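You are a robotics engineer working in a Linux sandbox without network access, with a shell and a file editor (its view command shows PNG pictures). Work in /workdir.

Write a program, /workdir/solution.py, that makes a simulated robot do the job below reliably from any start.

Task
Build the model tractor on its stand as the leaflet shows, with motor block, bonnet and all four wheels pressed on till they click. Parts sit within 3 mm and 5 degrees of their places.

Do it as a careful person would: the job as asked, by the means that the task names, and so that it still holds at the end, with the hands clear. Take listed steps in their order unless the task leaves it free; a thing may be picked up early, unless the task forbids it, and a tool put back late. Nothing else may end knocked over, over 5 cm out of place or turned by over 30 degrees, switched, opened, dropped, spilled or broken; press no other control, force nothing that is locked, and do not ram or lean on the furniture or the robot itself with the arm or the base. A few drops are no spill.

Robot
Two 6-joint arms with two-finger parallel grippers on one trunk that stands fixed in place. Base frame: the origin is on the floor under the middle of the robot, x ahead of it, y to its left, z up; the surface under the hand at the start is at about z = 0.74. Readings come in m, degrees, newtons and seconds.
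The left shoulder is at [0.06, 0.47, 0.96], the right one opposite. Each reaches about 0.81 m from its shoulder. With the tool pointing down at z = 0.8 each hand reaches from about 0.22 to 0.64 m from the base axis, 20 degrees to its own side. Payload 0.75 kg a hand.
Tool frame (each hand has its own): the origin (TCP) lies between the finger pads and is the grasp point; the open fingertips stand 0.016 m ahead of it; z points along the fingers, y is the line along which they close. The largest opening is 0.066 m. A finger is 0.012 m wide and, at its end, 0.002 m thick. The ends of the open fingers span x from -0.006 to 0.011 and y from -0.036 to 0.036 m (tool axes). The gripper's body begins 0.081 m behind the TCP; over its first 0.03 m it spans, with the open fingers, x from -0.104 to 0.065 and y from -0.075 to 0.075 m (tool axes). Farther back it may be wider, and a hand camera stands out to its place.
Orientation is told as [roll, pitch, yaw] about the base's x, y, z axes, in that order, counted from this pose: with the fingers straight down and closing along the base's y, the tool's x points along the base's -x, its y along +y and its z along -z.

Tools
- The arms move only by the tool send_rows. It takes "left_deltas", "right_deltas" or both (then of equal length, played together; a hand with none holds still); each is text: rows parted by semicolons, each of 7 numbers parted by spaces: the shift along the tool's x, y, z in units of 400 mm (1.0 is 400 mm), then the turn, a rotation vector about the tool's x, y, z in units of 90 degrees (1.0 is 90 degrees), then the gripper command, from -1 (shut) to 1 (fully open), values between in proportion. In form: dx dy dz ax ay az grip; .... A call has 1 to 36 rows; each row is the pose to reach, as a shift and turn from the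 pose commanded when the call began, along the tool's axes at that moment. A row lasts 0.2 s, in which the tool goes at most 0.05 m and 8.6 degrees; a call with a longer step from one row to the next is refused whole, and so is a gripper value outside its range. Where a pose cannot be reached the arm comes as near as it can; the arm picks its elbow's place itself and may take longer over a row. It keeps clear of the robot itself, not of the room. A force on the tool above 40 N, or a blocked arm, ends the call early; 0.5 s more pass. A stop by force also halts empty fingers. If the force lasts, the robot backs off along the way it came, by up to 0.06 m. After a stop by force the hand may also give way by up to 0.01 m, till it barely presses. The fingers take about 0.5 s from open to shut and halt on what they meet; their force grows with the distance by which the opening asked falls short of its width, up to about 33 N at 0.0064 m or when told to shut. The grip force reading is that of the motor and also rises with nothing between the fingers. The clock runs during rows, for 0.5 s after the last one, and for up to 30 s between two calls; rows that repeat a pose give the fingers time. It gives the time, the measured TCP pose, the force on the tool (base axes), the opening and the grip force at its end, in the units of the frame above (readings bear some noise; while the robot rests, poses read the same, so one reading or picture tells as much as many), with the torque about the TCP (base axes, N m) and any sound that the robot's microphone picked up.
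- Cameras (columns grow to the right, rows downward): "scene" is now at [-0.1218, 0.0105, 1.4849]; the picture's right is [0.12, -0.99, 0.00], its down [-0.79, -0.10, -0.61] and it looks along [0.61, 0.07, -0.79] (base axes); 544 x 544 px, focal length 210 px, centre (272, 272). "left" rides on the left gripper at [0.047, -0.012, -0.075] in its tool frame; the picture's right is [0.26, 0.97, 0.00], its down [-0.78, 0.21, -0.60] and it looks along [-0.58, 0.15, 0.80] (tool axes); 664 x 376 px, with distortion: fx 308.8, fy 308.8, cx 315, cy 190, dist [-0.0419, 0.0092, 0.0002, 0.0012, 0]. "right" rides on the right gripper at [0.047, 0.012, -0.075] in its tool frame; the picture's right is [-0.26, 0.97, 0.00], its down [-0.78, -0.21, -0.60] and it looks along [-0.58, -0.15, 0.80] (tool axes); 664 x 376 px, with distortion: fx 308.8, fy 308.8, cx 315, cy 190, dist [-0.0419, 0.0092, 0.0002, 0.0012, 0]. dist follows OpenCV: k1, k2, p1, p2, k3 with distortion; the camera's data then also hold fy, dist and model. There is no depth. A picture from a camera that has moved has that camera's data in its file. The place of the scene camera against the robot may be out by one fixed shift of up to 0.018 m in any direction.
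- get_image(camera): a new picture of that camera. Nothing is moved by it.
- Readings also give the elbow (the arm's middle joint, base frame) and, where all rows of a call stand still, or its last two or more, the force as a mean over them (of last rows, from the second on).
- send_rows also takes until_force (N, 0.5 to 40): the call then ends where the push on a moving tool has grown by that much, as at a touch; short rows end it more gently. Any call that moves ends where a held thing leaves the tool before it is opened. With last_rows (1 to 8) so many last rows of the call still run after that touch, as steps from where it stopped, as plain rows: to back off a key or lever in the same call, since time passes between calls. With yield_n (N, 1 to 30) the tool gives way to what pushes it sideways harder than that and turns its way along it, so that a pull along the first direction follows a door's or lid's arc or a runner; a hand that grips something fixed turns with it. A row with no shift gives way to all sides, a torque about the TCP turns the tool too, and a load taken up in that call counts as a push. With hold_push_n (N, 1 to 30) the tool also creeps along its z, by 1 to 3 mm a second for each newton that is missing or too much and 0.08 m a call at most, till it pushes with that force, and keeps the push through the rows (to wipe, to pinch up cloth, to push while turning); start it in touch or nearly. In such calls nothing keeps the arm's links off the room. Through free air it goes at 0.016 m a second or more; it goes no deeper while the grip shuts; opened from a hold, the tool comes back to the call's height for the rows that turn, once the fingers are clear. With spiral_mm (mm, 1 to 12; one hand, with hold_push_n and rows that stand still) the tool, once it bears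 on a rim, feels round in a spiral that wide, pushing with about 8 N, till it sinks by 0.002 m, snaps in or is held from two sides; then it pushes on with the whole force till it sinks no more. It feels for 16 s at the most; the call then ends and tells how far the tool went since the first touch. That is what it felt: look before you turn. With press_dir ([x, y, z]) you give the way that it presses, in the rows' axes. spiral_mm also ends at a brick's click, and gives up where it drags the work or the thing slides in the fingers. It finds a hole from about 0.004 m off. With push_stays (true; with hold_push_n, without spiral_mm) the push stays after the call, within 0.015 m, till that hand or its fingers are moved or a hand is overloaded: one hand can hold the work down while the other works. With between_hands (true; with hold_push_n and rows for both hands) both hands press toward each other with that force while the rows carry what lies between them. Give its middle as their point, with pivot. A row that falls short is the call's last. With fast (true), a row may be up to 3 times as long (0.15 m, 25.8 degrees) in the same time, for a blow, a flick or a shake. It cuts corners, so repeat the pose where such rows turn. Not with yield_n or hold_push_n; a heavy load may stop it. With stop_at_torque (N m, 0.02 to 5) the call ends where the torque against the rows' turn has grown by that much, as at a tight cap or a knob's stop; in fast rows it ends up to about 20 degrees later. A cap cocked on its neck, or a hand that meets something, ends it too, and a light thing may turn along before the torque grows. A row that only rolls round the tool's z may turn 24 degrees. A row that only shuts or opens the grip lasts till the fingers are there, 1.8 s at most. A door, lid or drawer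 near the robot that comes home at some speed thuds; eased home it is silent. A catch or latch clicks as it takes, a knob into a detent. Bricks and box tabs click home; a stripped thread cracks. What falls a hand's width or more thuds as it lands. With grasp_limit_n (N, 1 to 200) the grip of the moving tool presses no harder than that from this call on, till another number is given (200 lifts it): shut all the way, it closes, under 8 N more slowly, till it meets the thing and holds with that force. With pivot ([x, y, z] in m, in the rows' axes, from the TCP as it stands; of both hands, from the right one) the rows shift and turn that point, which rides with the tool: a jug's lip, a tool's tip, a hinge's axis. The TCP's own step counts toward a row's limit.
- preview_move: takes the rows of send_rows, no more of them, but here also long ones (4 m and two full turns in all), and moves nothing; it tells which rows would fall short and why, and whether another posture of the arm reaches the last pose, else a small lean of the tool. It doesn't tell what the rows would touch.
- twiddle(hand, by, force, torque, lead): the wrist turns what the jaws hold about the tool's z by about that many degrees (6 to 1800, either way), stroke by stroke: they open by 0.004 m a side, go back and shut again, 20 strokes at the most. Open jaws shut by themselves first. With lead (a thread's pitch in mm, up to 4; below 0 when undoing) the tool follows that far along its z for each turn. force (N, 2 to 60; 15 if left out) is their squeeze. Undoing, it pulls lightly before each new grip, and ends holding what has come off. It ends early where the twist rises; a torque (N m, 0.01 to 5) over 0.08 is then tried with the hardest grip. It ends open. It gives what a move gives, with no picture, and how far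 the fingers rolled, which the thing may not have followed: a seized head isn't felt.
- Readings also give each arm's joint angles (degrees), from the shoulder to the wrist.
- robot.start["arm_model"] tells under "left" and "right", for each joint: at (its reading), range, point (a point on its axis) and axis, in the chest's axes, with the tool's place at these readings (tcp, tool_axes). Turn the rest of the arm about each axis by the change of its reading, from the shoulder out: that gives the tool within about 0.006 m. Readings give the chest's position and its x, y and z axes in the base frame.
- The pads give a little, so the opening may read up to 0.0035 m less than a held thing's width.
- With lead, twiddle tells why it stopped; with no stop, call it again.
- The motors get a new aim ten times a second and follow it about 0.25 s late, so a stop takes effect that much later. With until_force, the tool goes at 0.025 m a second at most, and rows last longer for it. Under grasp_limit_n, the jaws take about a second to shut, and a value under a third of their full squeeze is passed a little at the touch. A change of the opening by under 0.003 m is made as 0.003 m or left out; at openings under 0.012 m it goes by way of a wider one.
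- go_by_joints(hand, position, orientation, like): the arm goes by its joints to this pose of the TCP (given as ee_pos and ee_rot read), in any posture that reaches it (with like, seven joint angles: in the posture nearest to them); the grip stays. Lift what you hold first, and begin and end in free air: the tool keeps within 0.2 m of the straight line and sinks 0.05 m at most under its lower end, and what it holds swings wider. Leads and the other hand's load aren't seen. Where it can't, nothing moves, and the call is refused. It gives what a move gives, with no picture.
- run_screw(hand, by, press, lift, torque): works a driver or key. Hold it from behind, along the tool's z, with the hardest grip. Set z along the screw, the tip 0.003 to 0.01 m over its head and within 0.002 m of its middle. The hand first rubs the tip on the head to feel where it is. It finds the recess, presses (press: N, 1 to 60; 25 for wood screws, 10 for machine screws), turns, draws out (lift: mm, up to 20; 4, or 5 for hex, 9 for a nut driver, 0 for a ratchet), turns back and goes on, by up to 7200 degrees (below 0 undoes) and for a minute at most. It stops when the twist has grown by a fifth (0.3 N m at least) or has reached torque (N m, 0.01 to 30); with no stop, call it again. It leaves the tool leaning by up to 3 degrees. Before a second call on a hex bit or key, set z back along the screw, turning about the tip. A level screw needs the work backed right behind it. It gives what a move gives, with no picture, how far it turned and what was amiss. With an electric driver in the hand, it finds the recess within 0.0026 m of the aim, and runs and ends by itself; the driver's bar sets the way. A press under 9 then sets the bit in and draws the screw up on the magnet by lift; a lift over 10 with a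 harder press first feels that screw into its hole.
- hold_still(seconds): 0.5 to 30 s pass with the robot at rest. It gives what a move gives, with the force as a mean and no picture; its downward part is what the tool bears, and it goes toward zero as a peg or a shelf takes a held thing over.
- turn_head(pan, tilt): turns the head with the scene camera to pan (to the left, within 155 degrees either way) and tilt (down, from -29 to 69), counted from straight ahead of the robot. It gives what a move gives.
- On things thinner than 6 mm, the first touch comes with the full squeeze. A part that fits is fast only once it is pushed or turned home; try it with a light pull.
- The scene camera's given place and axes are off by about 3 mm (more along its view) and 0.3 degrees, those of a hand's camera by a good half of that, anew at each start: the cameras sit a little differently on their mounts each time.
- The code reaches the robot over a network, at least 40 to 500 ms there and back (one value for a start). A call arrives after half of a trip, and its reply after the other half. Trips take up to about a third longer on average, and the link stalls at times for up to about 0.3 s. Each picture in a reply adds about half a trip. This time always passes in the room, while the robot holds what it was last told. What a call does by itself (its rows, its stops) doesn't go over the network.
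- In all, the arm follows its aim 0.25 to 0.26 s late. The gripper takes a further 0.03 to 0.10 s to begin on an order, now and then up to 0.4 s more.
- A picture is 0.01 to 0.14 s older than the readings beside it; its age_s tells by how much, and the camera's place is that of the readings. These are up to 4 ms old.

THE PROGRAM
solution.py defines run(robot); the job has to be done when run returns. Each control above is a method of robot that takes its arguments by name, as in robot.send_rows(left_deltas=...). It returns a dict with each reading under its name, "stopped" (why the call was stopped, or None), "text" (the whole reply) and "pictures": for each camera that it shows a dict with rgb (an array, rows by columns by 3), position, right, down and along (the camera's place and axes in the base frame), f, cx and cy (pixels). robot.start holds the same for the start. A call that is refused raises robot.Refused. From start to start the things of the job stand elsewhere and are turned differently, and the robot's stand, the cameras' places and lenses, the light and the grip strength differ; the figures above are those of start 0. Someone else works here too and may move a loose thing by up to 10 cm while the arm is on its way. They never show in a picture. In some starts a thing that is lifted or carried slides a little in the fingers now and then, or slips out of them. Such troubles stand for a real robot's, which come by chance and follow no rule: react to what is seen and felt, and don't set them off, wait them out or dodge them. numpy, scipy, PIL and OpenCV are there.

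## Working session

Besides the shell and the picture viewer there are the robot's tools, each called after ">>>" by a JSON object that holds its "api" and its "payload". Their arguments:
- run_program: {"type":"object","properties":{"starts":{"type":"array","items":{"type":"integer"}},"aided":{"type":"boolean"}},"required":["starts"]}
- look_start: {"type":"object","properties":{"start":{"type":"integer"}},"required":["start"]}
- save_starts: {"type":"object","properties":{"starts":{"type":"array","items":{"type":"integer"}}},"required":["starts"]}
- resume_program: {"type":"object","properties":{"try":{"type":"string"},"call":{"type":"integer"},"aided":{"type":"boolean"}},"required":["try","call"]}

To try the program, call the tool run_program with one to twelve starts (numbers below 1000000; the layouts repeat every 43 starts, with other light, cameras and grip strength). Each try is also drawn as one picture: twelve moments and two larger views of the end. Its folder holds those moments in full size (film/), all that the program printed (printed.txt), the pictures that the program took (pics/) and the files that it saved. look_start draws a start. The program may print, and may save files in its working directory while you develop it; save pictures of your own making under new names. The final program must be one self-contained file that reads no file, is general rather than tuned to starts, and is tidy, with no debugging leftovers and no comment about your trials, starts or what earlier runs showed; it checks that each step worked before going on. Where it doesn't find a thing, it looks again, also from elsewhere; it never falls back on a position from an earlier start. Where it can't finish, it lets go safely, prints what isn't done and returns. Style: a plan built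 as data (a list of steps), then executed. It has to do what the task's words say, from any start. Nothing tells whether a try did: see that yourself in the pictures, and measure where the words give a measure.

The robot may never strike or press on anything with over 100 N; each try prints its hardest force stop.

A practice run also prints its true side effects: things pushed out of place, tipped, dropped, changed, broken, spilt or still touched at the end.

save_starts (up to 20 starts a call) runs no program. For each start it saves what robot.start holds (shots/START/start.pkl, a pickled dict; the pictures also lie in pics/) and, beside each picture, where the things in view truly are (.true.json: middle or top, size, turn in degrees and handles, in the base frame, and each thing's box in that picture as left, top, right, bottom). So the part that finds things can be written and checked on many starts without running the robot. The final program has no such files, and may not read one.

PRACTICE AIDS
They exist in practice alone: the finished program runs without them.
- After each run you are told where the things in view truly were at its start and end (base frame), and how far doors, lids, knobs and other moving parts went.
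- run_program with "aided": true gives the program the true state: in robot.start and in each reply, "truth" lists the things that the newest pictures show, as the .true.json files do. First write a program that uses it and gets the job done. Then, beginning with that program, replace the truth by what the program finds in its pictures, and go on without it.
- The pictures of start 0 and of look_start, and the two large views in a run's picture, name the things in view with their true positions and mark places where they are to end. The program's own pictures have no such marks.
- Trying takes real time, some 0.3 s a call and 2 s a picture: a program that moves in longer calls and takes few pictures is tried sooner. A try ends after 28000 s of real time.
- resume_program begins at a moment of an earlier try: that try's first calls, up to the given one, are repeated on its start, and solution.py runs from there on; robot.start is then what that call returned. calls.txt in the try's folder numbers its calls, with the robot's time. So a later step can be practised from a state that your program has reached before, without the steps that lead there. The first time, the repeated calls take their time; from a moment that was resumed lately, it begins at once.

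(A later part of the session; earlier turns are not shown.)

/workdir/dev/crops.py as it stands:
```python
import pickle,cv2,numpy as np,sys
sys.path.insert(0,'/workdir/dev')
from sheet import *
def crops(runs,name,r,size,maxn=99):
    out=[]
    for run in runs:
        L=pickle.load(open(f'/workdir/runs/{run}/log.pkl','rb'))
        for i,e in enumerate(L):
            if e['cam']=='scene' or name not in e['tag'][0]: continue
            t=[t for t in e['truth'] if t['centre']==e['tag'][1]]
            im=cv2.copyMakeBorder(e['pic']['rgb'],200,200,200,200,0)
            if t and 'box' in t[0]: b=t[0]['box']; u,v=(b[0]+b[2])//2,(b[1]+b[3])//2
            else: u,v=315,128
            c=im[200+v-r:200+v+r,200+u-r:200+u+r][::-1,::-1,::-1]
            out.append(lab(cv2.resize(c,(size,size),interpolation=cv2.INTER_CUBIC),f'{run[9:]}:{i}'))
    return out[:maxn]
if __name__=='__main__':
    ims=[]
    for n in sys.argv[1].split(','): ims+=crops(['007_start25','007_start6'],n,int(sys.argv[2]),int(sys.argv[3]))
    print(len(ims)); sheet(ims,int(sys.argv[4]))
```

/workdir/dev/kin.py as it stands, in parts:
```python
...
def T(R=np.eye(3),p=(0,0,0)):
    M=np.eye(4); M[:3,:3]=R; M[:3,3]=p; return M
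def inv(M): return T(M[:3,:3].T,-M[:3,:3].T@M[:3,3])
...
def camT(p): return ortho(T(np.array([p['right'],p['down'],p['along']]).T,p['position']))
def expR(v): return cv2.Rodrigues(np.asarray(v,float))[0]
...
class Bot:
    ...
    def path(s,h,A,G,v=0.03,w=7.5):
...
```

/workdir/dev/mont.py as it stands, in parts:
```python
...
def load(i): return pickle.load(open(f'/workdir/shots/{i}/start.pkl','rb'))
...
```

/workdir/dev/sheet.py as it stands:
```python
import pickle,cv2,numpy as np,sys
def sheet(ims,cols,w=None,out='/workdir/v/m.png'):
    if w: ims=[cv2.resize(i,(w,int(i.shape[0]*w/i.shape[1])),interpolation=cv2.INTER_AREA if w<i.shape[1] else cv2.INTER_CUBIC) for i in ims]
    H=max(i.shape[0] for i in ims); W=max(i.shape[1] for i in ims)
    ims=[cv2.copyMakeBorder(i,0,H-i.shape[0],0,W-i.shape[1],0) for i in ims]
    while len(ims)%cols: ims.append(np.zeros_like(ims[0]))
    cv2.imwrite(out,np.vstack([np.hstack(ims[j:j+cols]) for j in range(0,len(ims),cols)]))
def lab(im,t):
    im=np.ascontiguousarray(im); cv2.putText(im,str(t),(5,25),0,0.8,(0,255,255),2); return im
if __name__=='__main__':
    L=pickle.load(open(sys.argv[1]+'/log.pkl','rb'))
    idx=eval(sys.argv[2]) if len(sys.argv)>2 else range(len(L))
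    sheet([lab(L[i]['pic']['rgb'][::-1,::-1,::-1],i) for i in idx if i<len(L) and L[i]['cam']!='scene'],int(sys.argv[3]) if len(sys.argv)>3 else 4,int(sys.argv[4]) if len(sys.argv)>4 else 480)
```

View /workdir/v/m.png

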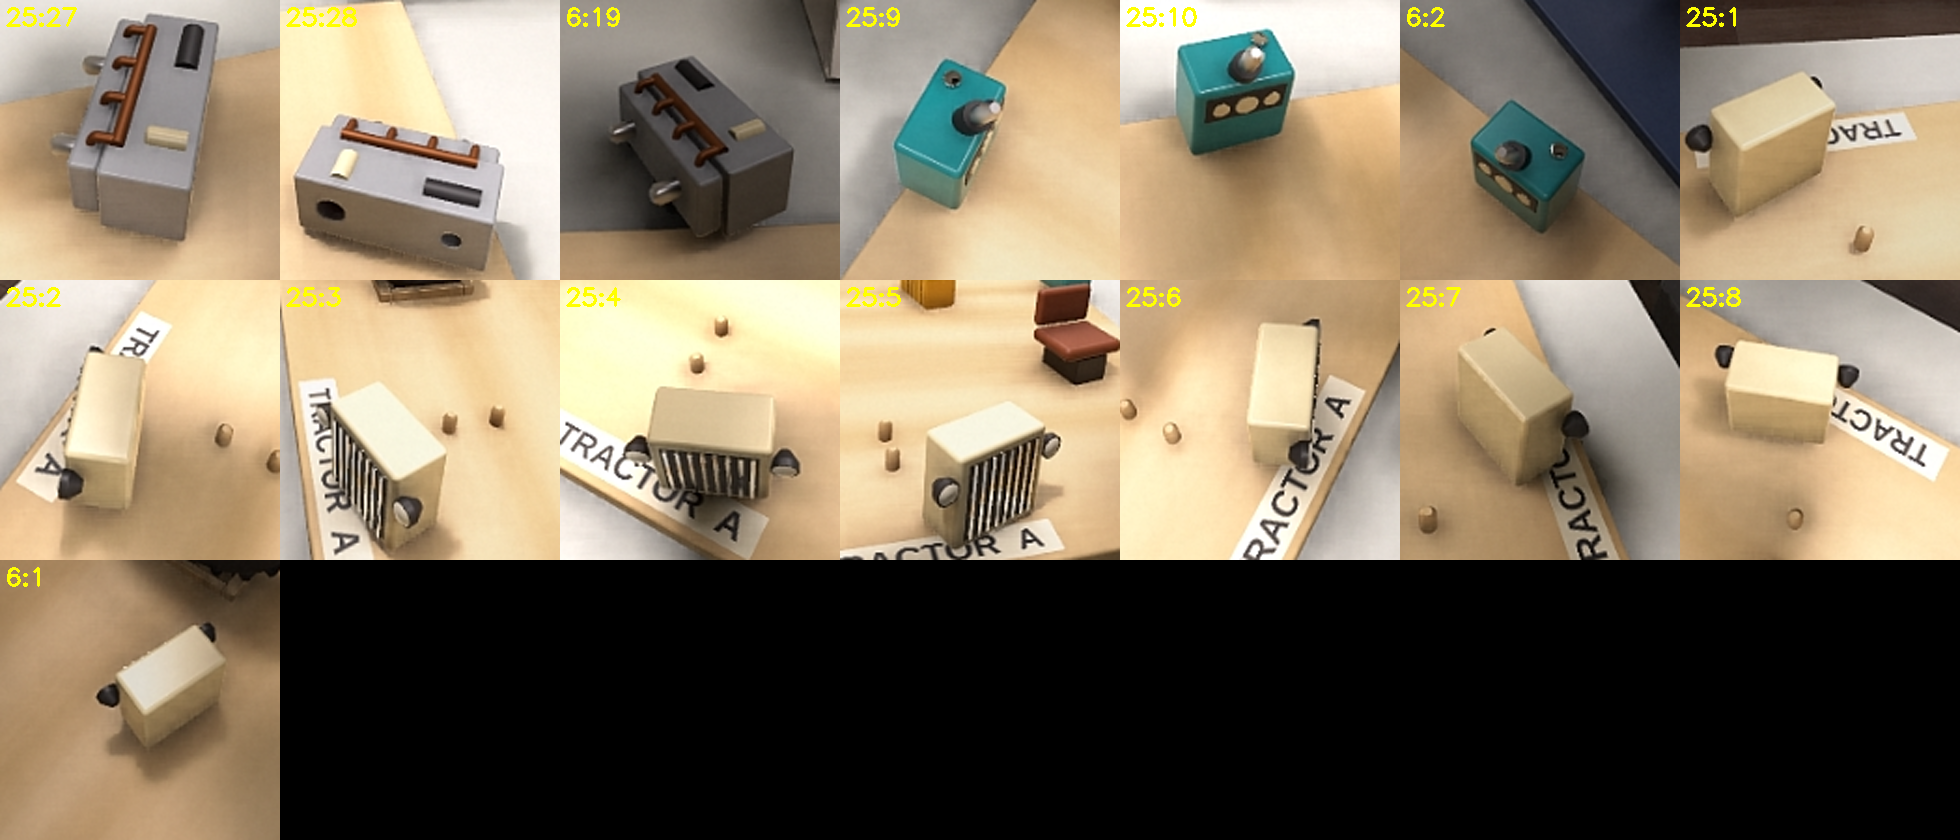

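```bash
cd /workdir; python3 - <<'E'
import sys; sys.path.insert(0,'dev')
from crops import *
R=['007_start25','007_start6']
ims=[]
for n,r,k in (('seat',65,7),('ballast',60,7),('mudguard',80,14),('steering',55,4),('air',45,3),('exhaust',70,2),('bonnet',100,5)):
    c=crops(R,n,r,280); print(n,len(c)); ims+=[c[i] for i in np.unique(np.linspace(0,len(c)-1,k).astype(int))] if c else []
sheet(ims,7)
E
```

```text
seat 6
ballast 11
mudguard 20
steering 13
air 6
exhaust 6
bonnet 9
```

View /workdir/v/m.png

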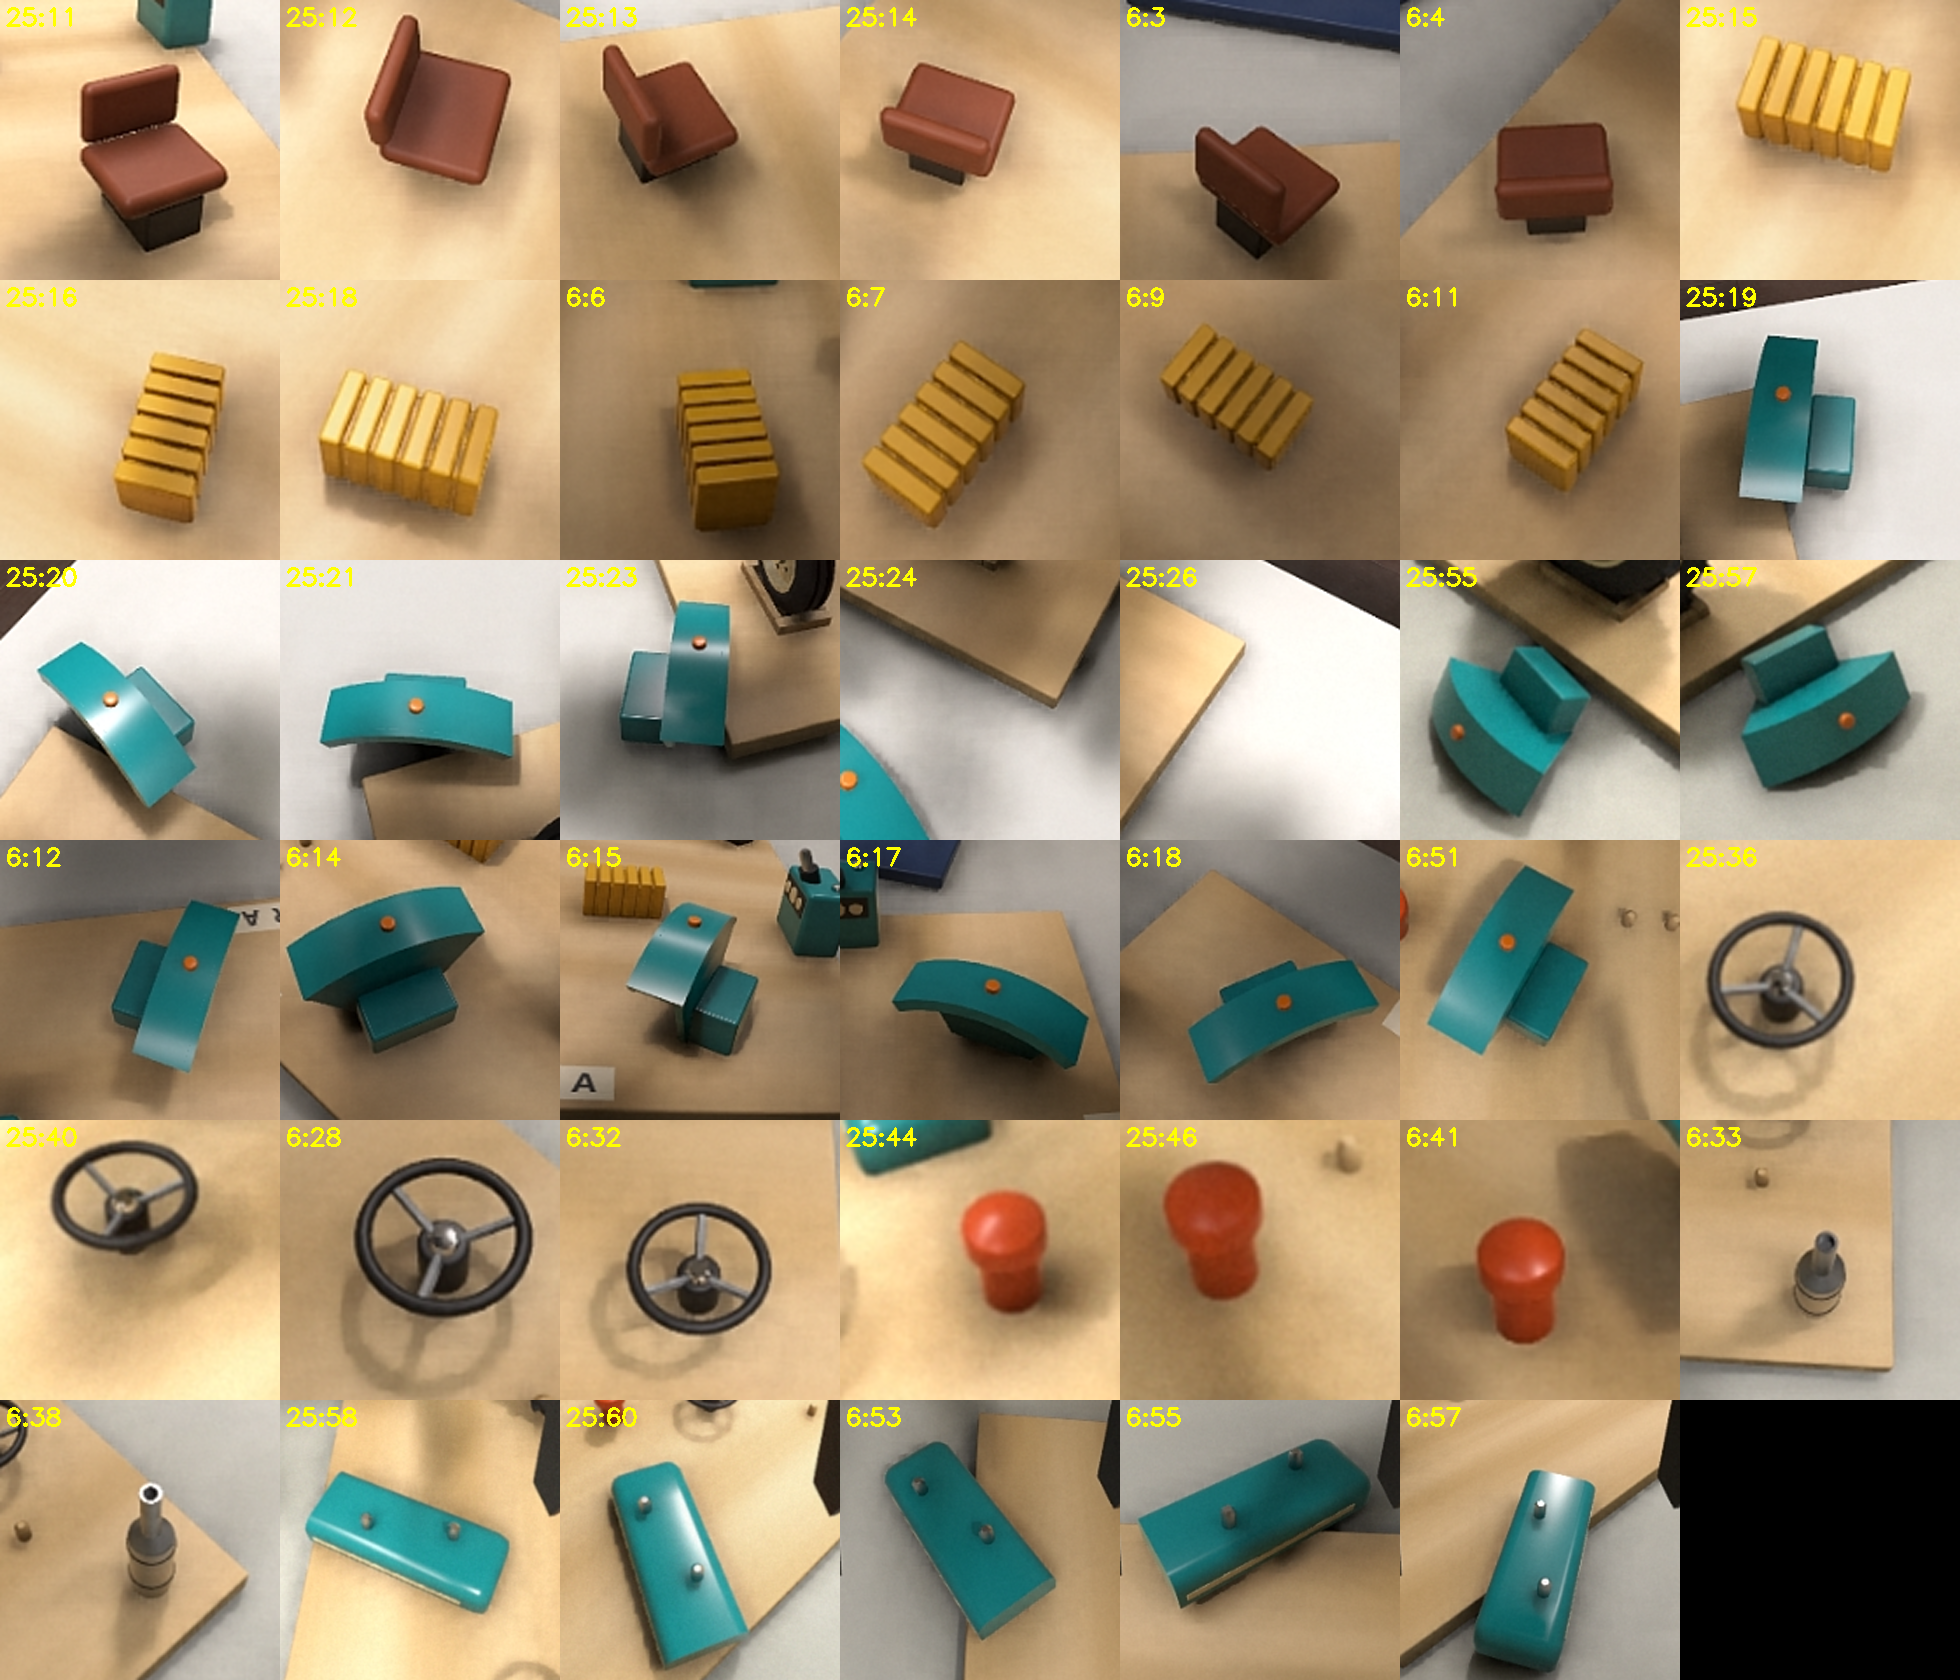

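```bash
cd /workdir; python3 - <<'E'
import sys; sys.path.insert(0,'dev')
from crops import *
R=['007_start25','007_start6']
ims=[]
for n,r,k in (('rear',120,6),('front tr',75,3),('roll',110,6)):
    c=crops(R,n,r,380); print(n,len(c)); ims+=[c[i] for i in np.unique(np.linspace(0,len(c)-1,k).astype(int))] if c else []
sheet(ims,5)
L=pickle.load(open('runs/006_start25/log.pkl','rb'))
f=lambda i,x0,x1,y0,y1:cv2.resize((255*(L[i]['pic']['rgb'][::-1,::-1,::-1][y0:y1,x0:x1]/255.)**.6).astype(np.uint8),None,fx=2.4,fy=2.4,interpolation=cv2.INTER_CUBIC)
sheet([f(6,120,520,150,376),f(12,130,530,150,376),f(9,100,500,150,376),f(7,150,550,110,376)],2,out='v/n.png')
E
```

```text
rear 22
front tr 7
roll 16
```

View /workdir/v/m.png

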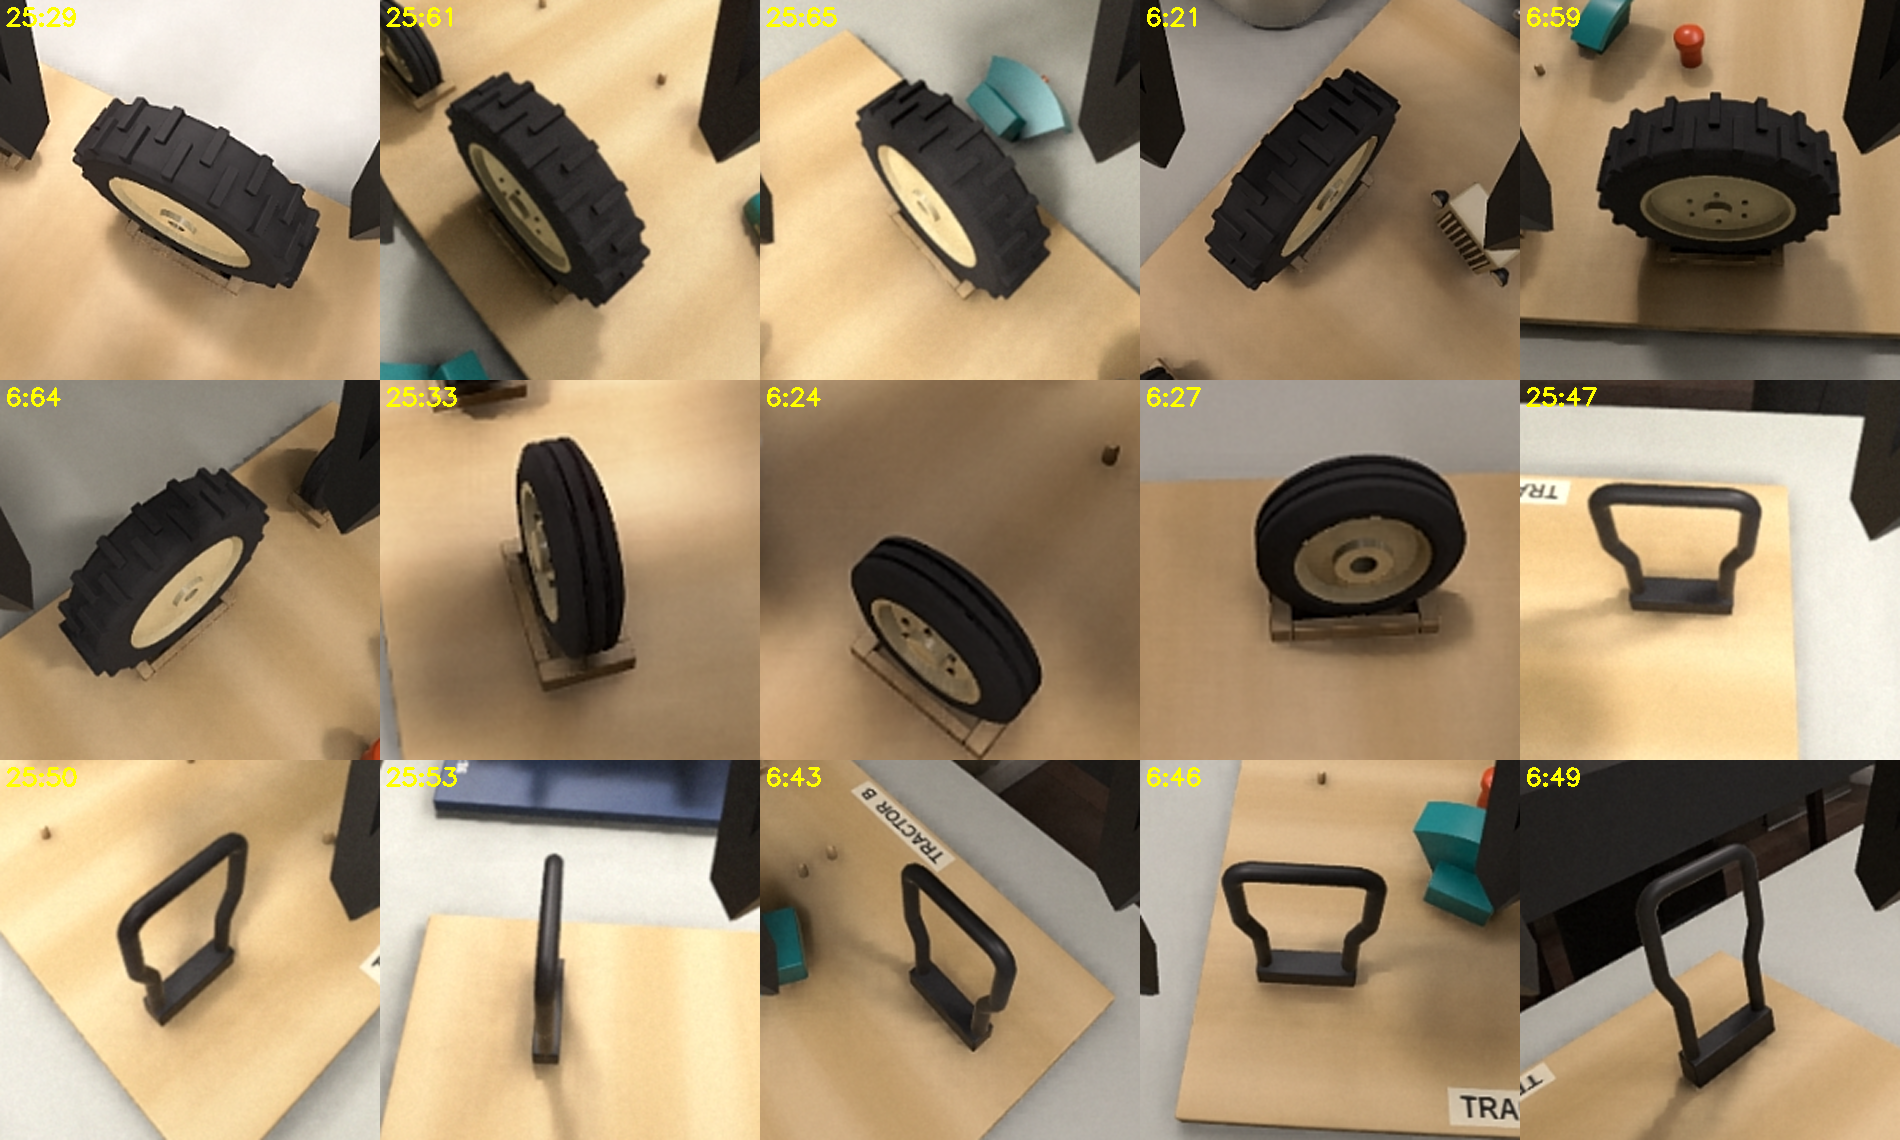

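View /workdir/v/n.png

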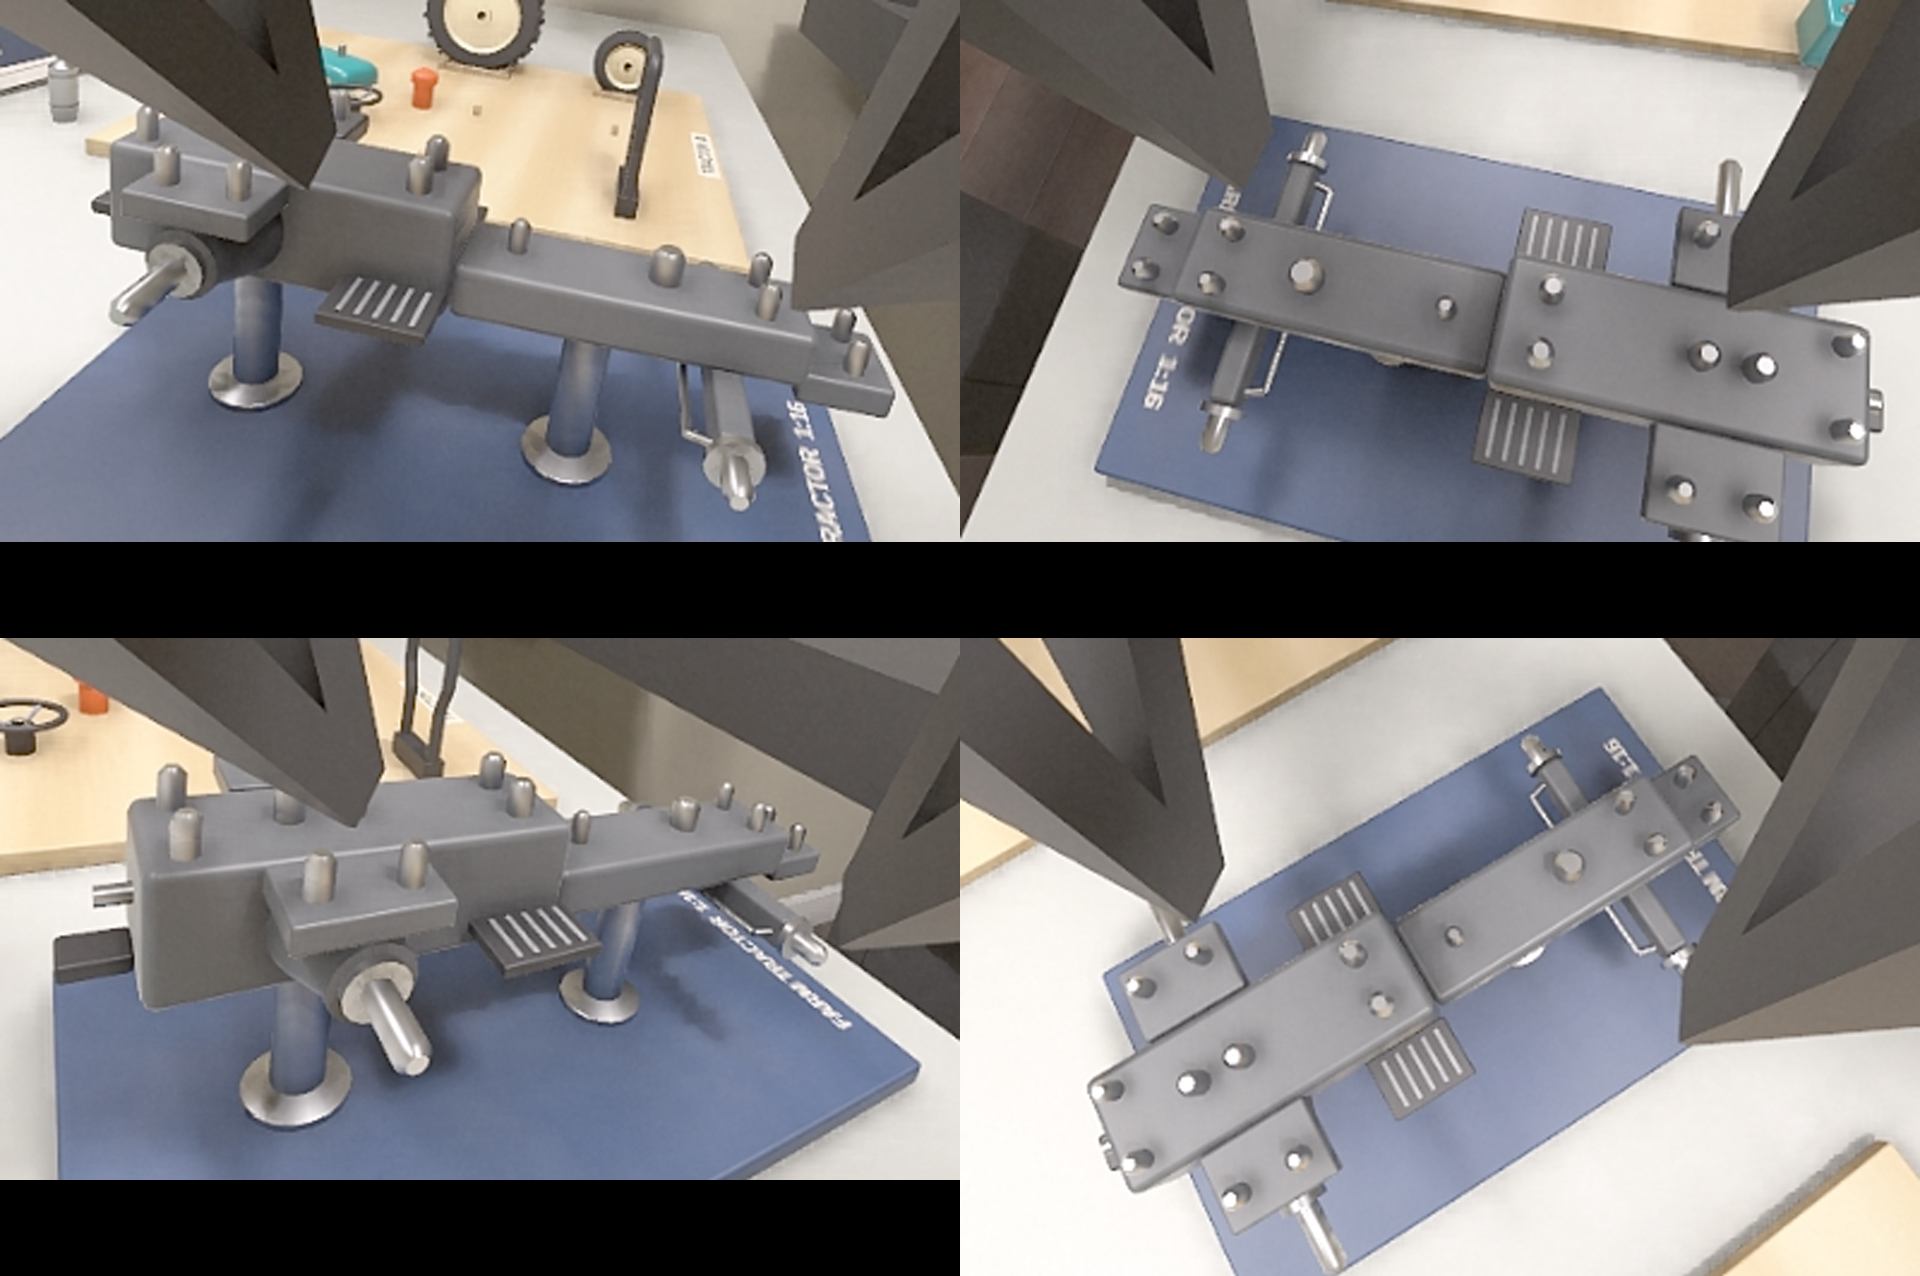

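```bash
cd /workdir; cat > dev/ba0.py <<'E'
import sys; sys.path.insert(0,'dev')
from kin import *
from scipy.optimize import least_squares
L=pickle.load(open('runs/006_start25/log.pkl','rb'))
cell={6:(0,0,120,150),12:(960,0,130,150),9:(0,638,100,150),7:(960,638,150,110)}
O={6:'mr0 520 222,mf0 669 251,gr+ 762 256,gr- 771 288,ba+ 845 313,ba- 859 340,da+ 437 140,da- 420 160,gR- 166 148,gF- 238 165,ro- 148 107,RA- 122 312,FA- 740 501,pr0 255 376,pf0 566 448,fR- 317 317,fF- 422 338,frF- 812 343,frR- 458 262,noF- 891 396,shR- 124 192,shF- 250 222',
12:'ba- 1158 220,ba+ 1137 268,gr- 1225 226,gr+ 1205 284,mf0 1302 273,mr0 1444 308,da- 1553 287,da+ 1541 353,sf0 1710 354,sr0 1765 366,ro- 1857 342,ro+ 1856 431,gF+ 1685 490,gR+ 1766 508,gF- 1712 230,RA- 1730 162,FA- 1317 134,FA+ 1210 449,plF+ 1096 469,fF- 1527 208,fR- 1611 226,fF+ 1473 460,fR+ 1571 484,frF- 1208 208,frF+ 1176 291,frR- 1503 270,frR+ 1486 374,noF- 1150 203,noF+ 1118 284,shF+ 1646 518,shF- 1681 207,hoF- 1513 256,hoF+ 1492 384,hoR+ 1868 463,hoR- 1868 324',
9:'ro+ 171 770,ro- 185 815,gR- 318 857,gF- 413 847,da+ 492 759,da- 522 783,mr0 582 814,mf0 685 801,gr+ 727 785,gr- 760 808,ba- 799 827,RA- 417 1064,FA- 822 958,pr0 296 1085,pf0 598 992,plF- 918 1066,fR- 504 968,fF- 601 942,shR- 292 924,shF- 456 902,hoR- 136 878,hoR+ 128 802,hoF- 564 826,frR- 566 872,hoB- 146 1008,shB- 293 953',
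7:'ro+ 1097 1090,ro- 1129 1164,sr0 1186 1083,sf0 1232 1056,gR+ 1134 985,gF+ 1192 947,gR- 1232 1198,gF- 1295 1160,da+ 1353 952,da- 1383 1005,mr0 1455 934,mf0 1572 863,gr+ 1628 797,gr- 1663 840,ba+ 1689 772,ba- 1718 810,FA+ 1528 739,plF+ 1602 688,plR+ 1104 974,fR+ 1287 910,fF+ 1360 873,fR- 1403 1119,fF- 1475 1071,noF+ 1696 755,noF- 1740 813,frF+ 1643 777,frF- 1695 848,shR+ 1114 979,shF+ 1214 923,shF- 1340 1168,shR- 1238 1232,hoR+ 1087 1080,hoR- 1133 1192,hoF+ 1383 915,hoF- 1438 1008,RA- 1335 1272'}
obs=[];names=[]
for k,(i,s) in enumerate(O.items()):
    for o in s.split(','):
        n,u,v=o.split(); a,b,x0,y0=cell[i]
        u=663-((float(u)-a+.5)/2.4-.5+x0); v=375-((float(v)-b+.5)/2.4-.5+y0)
        p=L[i]['pic']; K=np.array([[p['f'],0,p['cx']],[0,p['f'],p['cy']],[0,0,1]])
        xy=cv2.undistortPoints(np.array([[[u,v]]]),K,np.array(p['dist']))[0,0]
        if n[:-1] not in names: names.append(n[:-1])
        obs.append((k,names.index(n[:-1]),{'+':1,'-':-1,'0':0}[n[-1]],xy))
W=T(expR([0,0,np.radians(-181)]),[392,35,740])
C=[]
for i in O:
    M=camT(L[i]['pic']); M[:3,3]*=1000; C.append(inv(M)@W)
def res(x):
    P=x[24:].reshape(-1,3); r=[]
    Cs=[C[k]@T(expR(x[k*6:k*6+3]),x[k*6+3:k*6+6]) for k in range(4)]
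    for k,j,s,xy in obs:
        q=Cs[k]@[P[j,0],P[j,1]*s,P[j,2],1]; r+=list((q[:2]/q[2]-xy)*309)
    g=lambda n:P[names.index(n)]
    r+=[(g('plF')[1]-62)*5,(g('plR')[1]-62)*5,(g('plF')[0]+g('plR')[0])*5,(g('ro')[2]-88)*5,(g('da')[2]-88)*5,(g('plF')[2]-g('plR')[2])*5,(g('shB')[1]-g('shR')[1]),(g('shB')[0]-g('shR')[0]),g('hoB')[0]-g('hoR')[0]]
    return np.r_[r,x[:24]*np.tile([1,1,1,.01,.01,.01],4),(P-[0,15,70]).ravel()*1e-3]
x=least_squares(res,np.r_[np.zeros(24),np.tile([0,15,70.],len(names))],loss='soft_l1').x
print(np.abs(res(x)[:2*len(obs)]).mean()); print(np.round(np.c_[np.degrees(x[:24].reshape(4,6)[:,:3]),x[:24].reshape(4,6)[:,3:]],1))
for n,p in zip(names,x[24:].reshape(-1,3)): print(n,np.round(p,1),end='; ')
E
python3 dev/ba0.py
```

```text
0.4684117238366764
[[  2.7   0.7   5.7 -15.1   4.    9.2]
 [  3.9  -0.9   2.7   5.7  16.6   4.3]
 [  4.1   0.1   3.9  -5.1  16.1  12.1]
 [  4.3  -1.1   0.7  12.9  17.3  -2. ]]
mr [ 3.6 15.  74.1]; mf [40.1 15.  74.5]; gr [63.9  7.5 74.2]; ba [87.2  6.7 64.3]; da [-20.9   7.2  88. ]; gR [-70.8  27.3  87.9]; gF [-54.6  27.5  87.8]; ro [-87.8   9.1  88. ]; RA [-62.4  54.3  66.8]; FA [58.  45.3 48.3]; pr [-61.8  15.   11.1]; pf [25.7 15.  11.5]; fR [-33.4  32.2  59.5]; fF [-10.  32.  60.]; frF [74.3 12.2 65.1]; frR [-8.2 12.8 67.1]; noF [96.1 11.4 55.3]; shR [-76.1  33.8  80.2]; shF [-48.4  34.3  79.5]; sf [-56.7  15.   88.9]; sr [-68.6  15.   88.9]; plF [106.   62.    7.8]; hoF [-10.7  13.9  79.3]; hoR [-93.9  14.4  79.4]; hoB [-93.9  17.3  56.4]; shB [-75.6  33.9  75.1]; plR [-106.    62.     7.8]; 
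```

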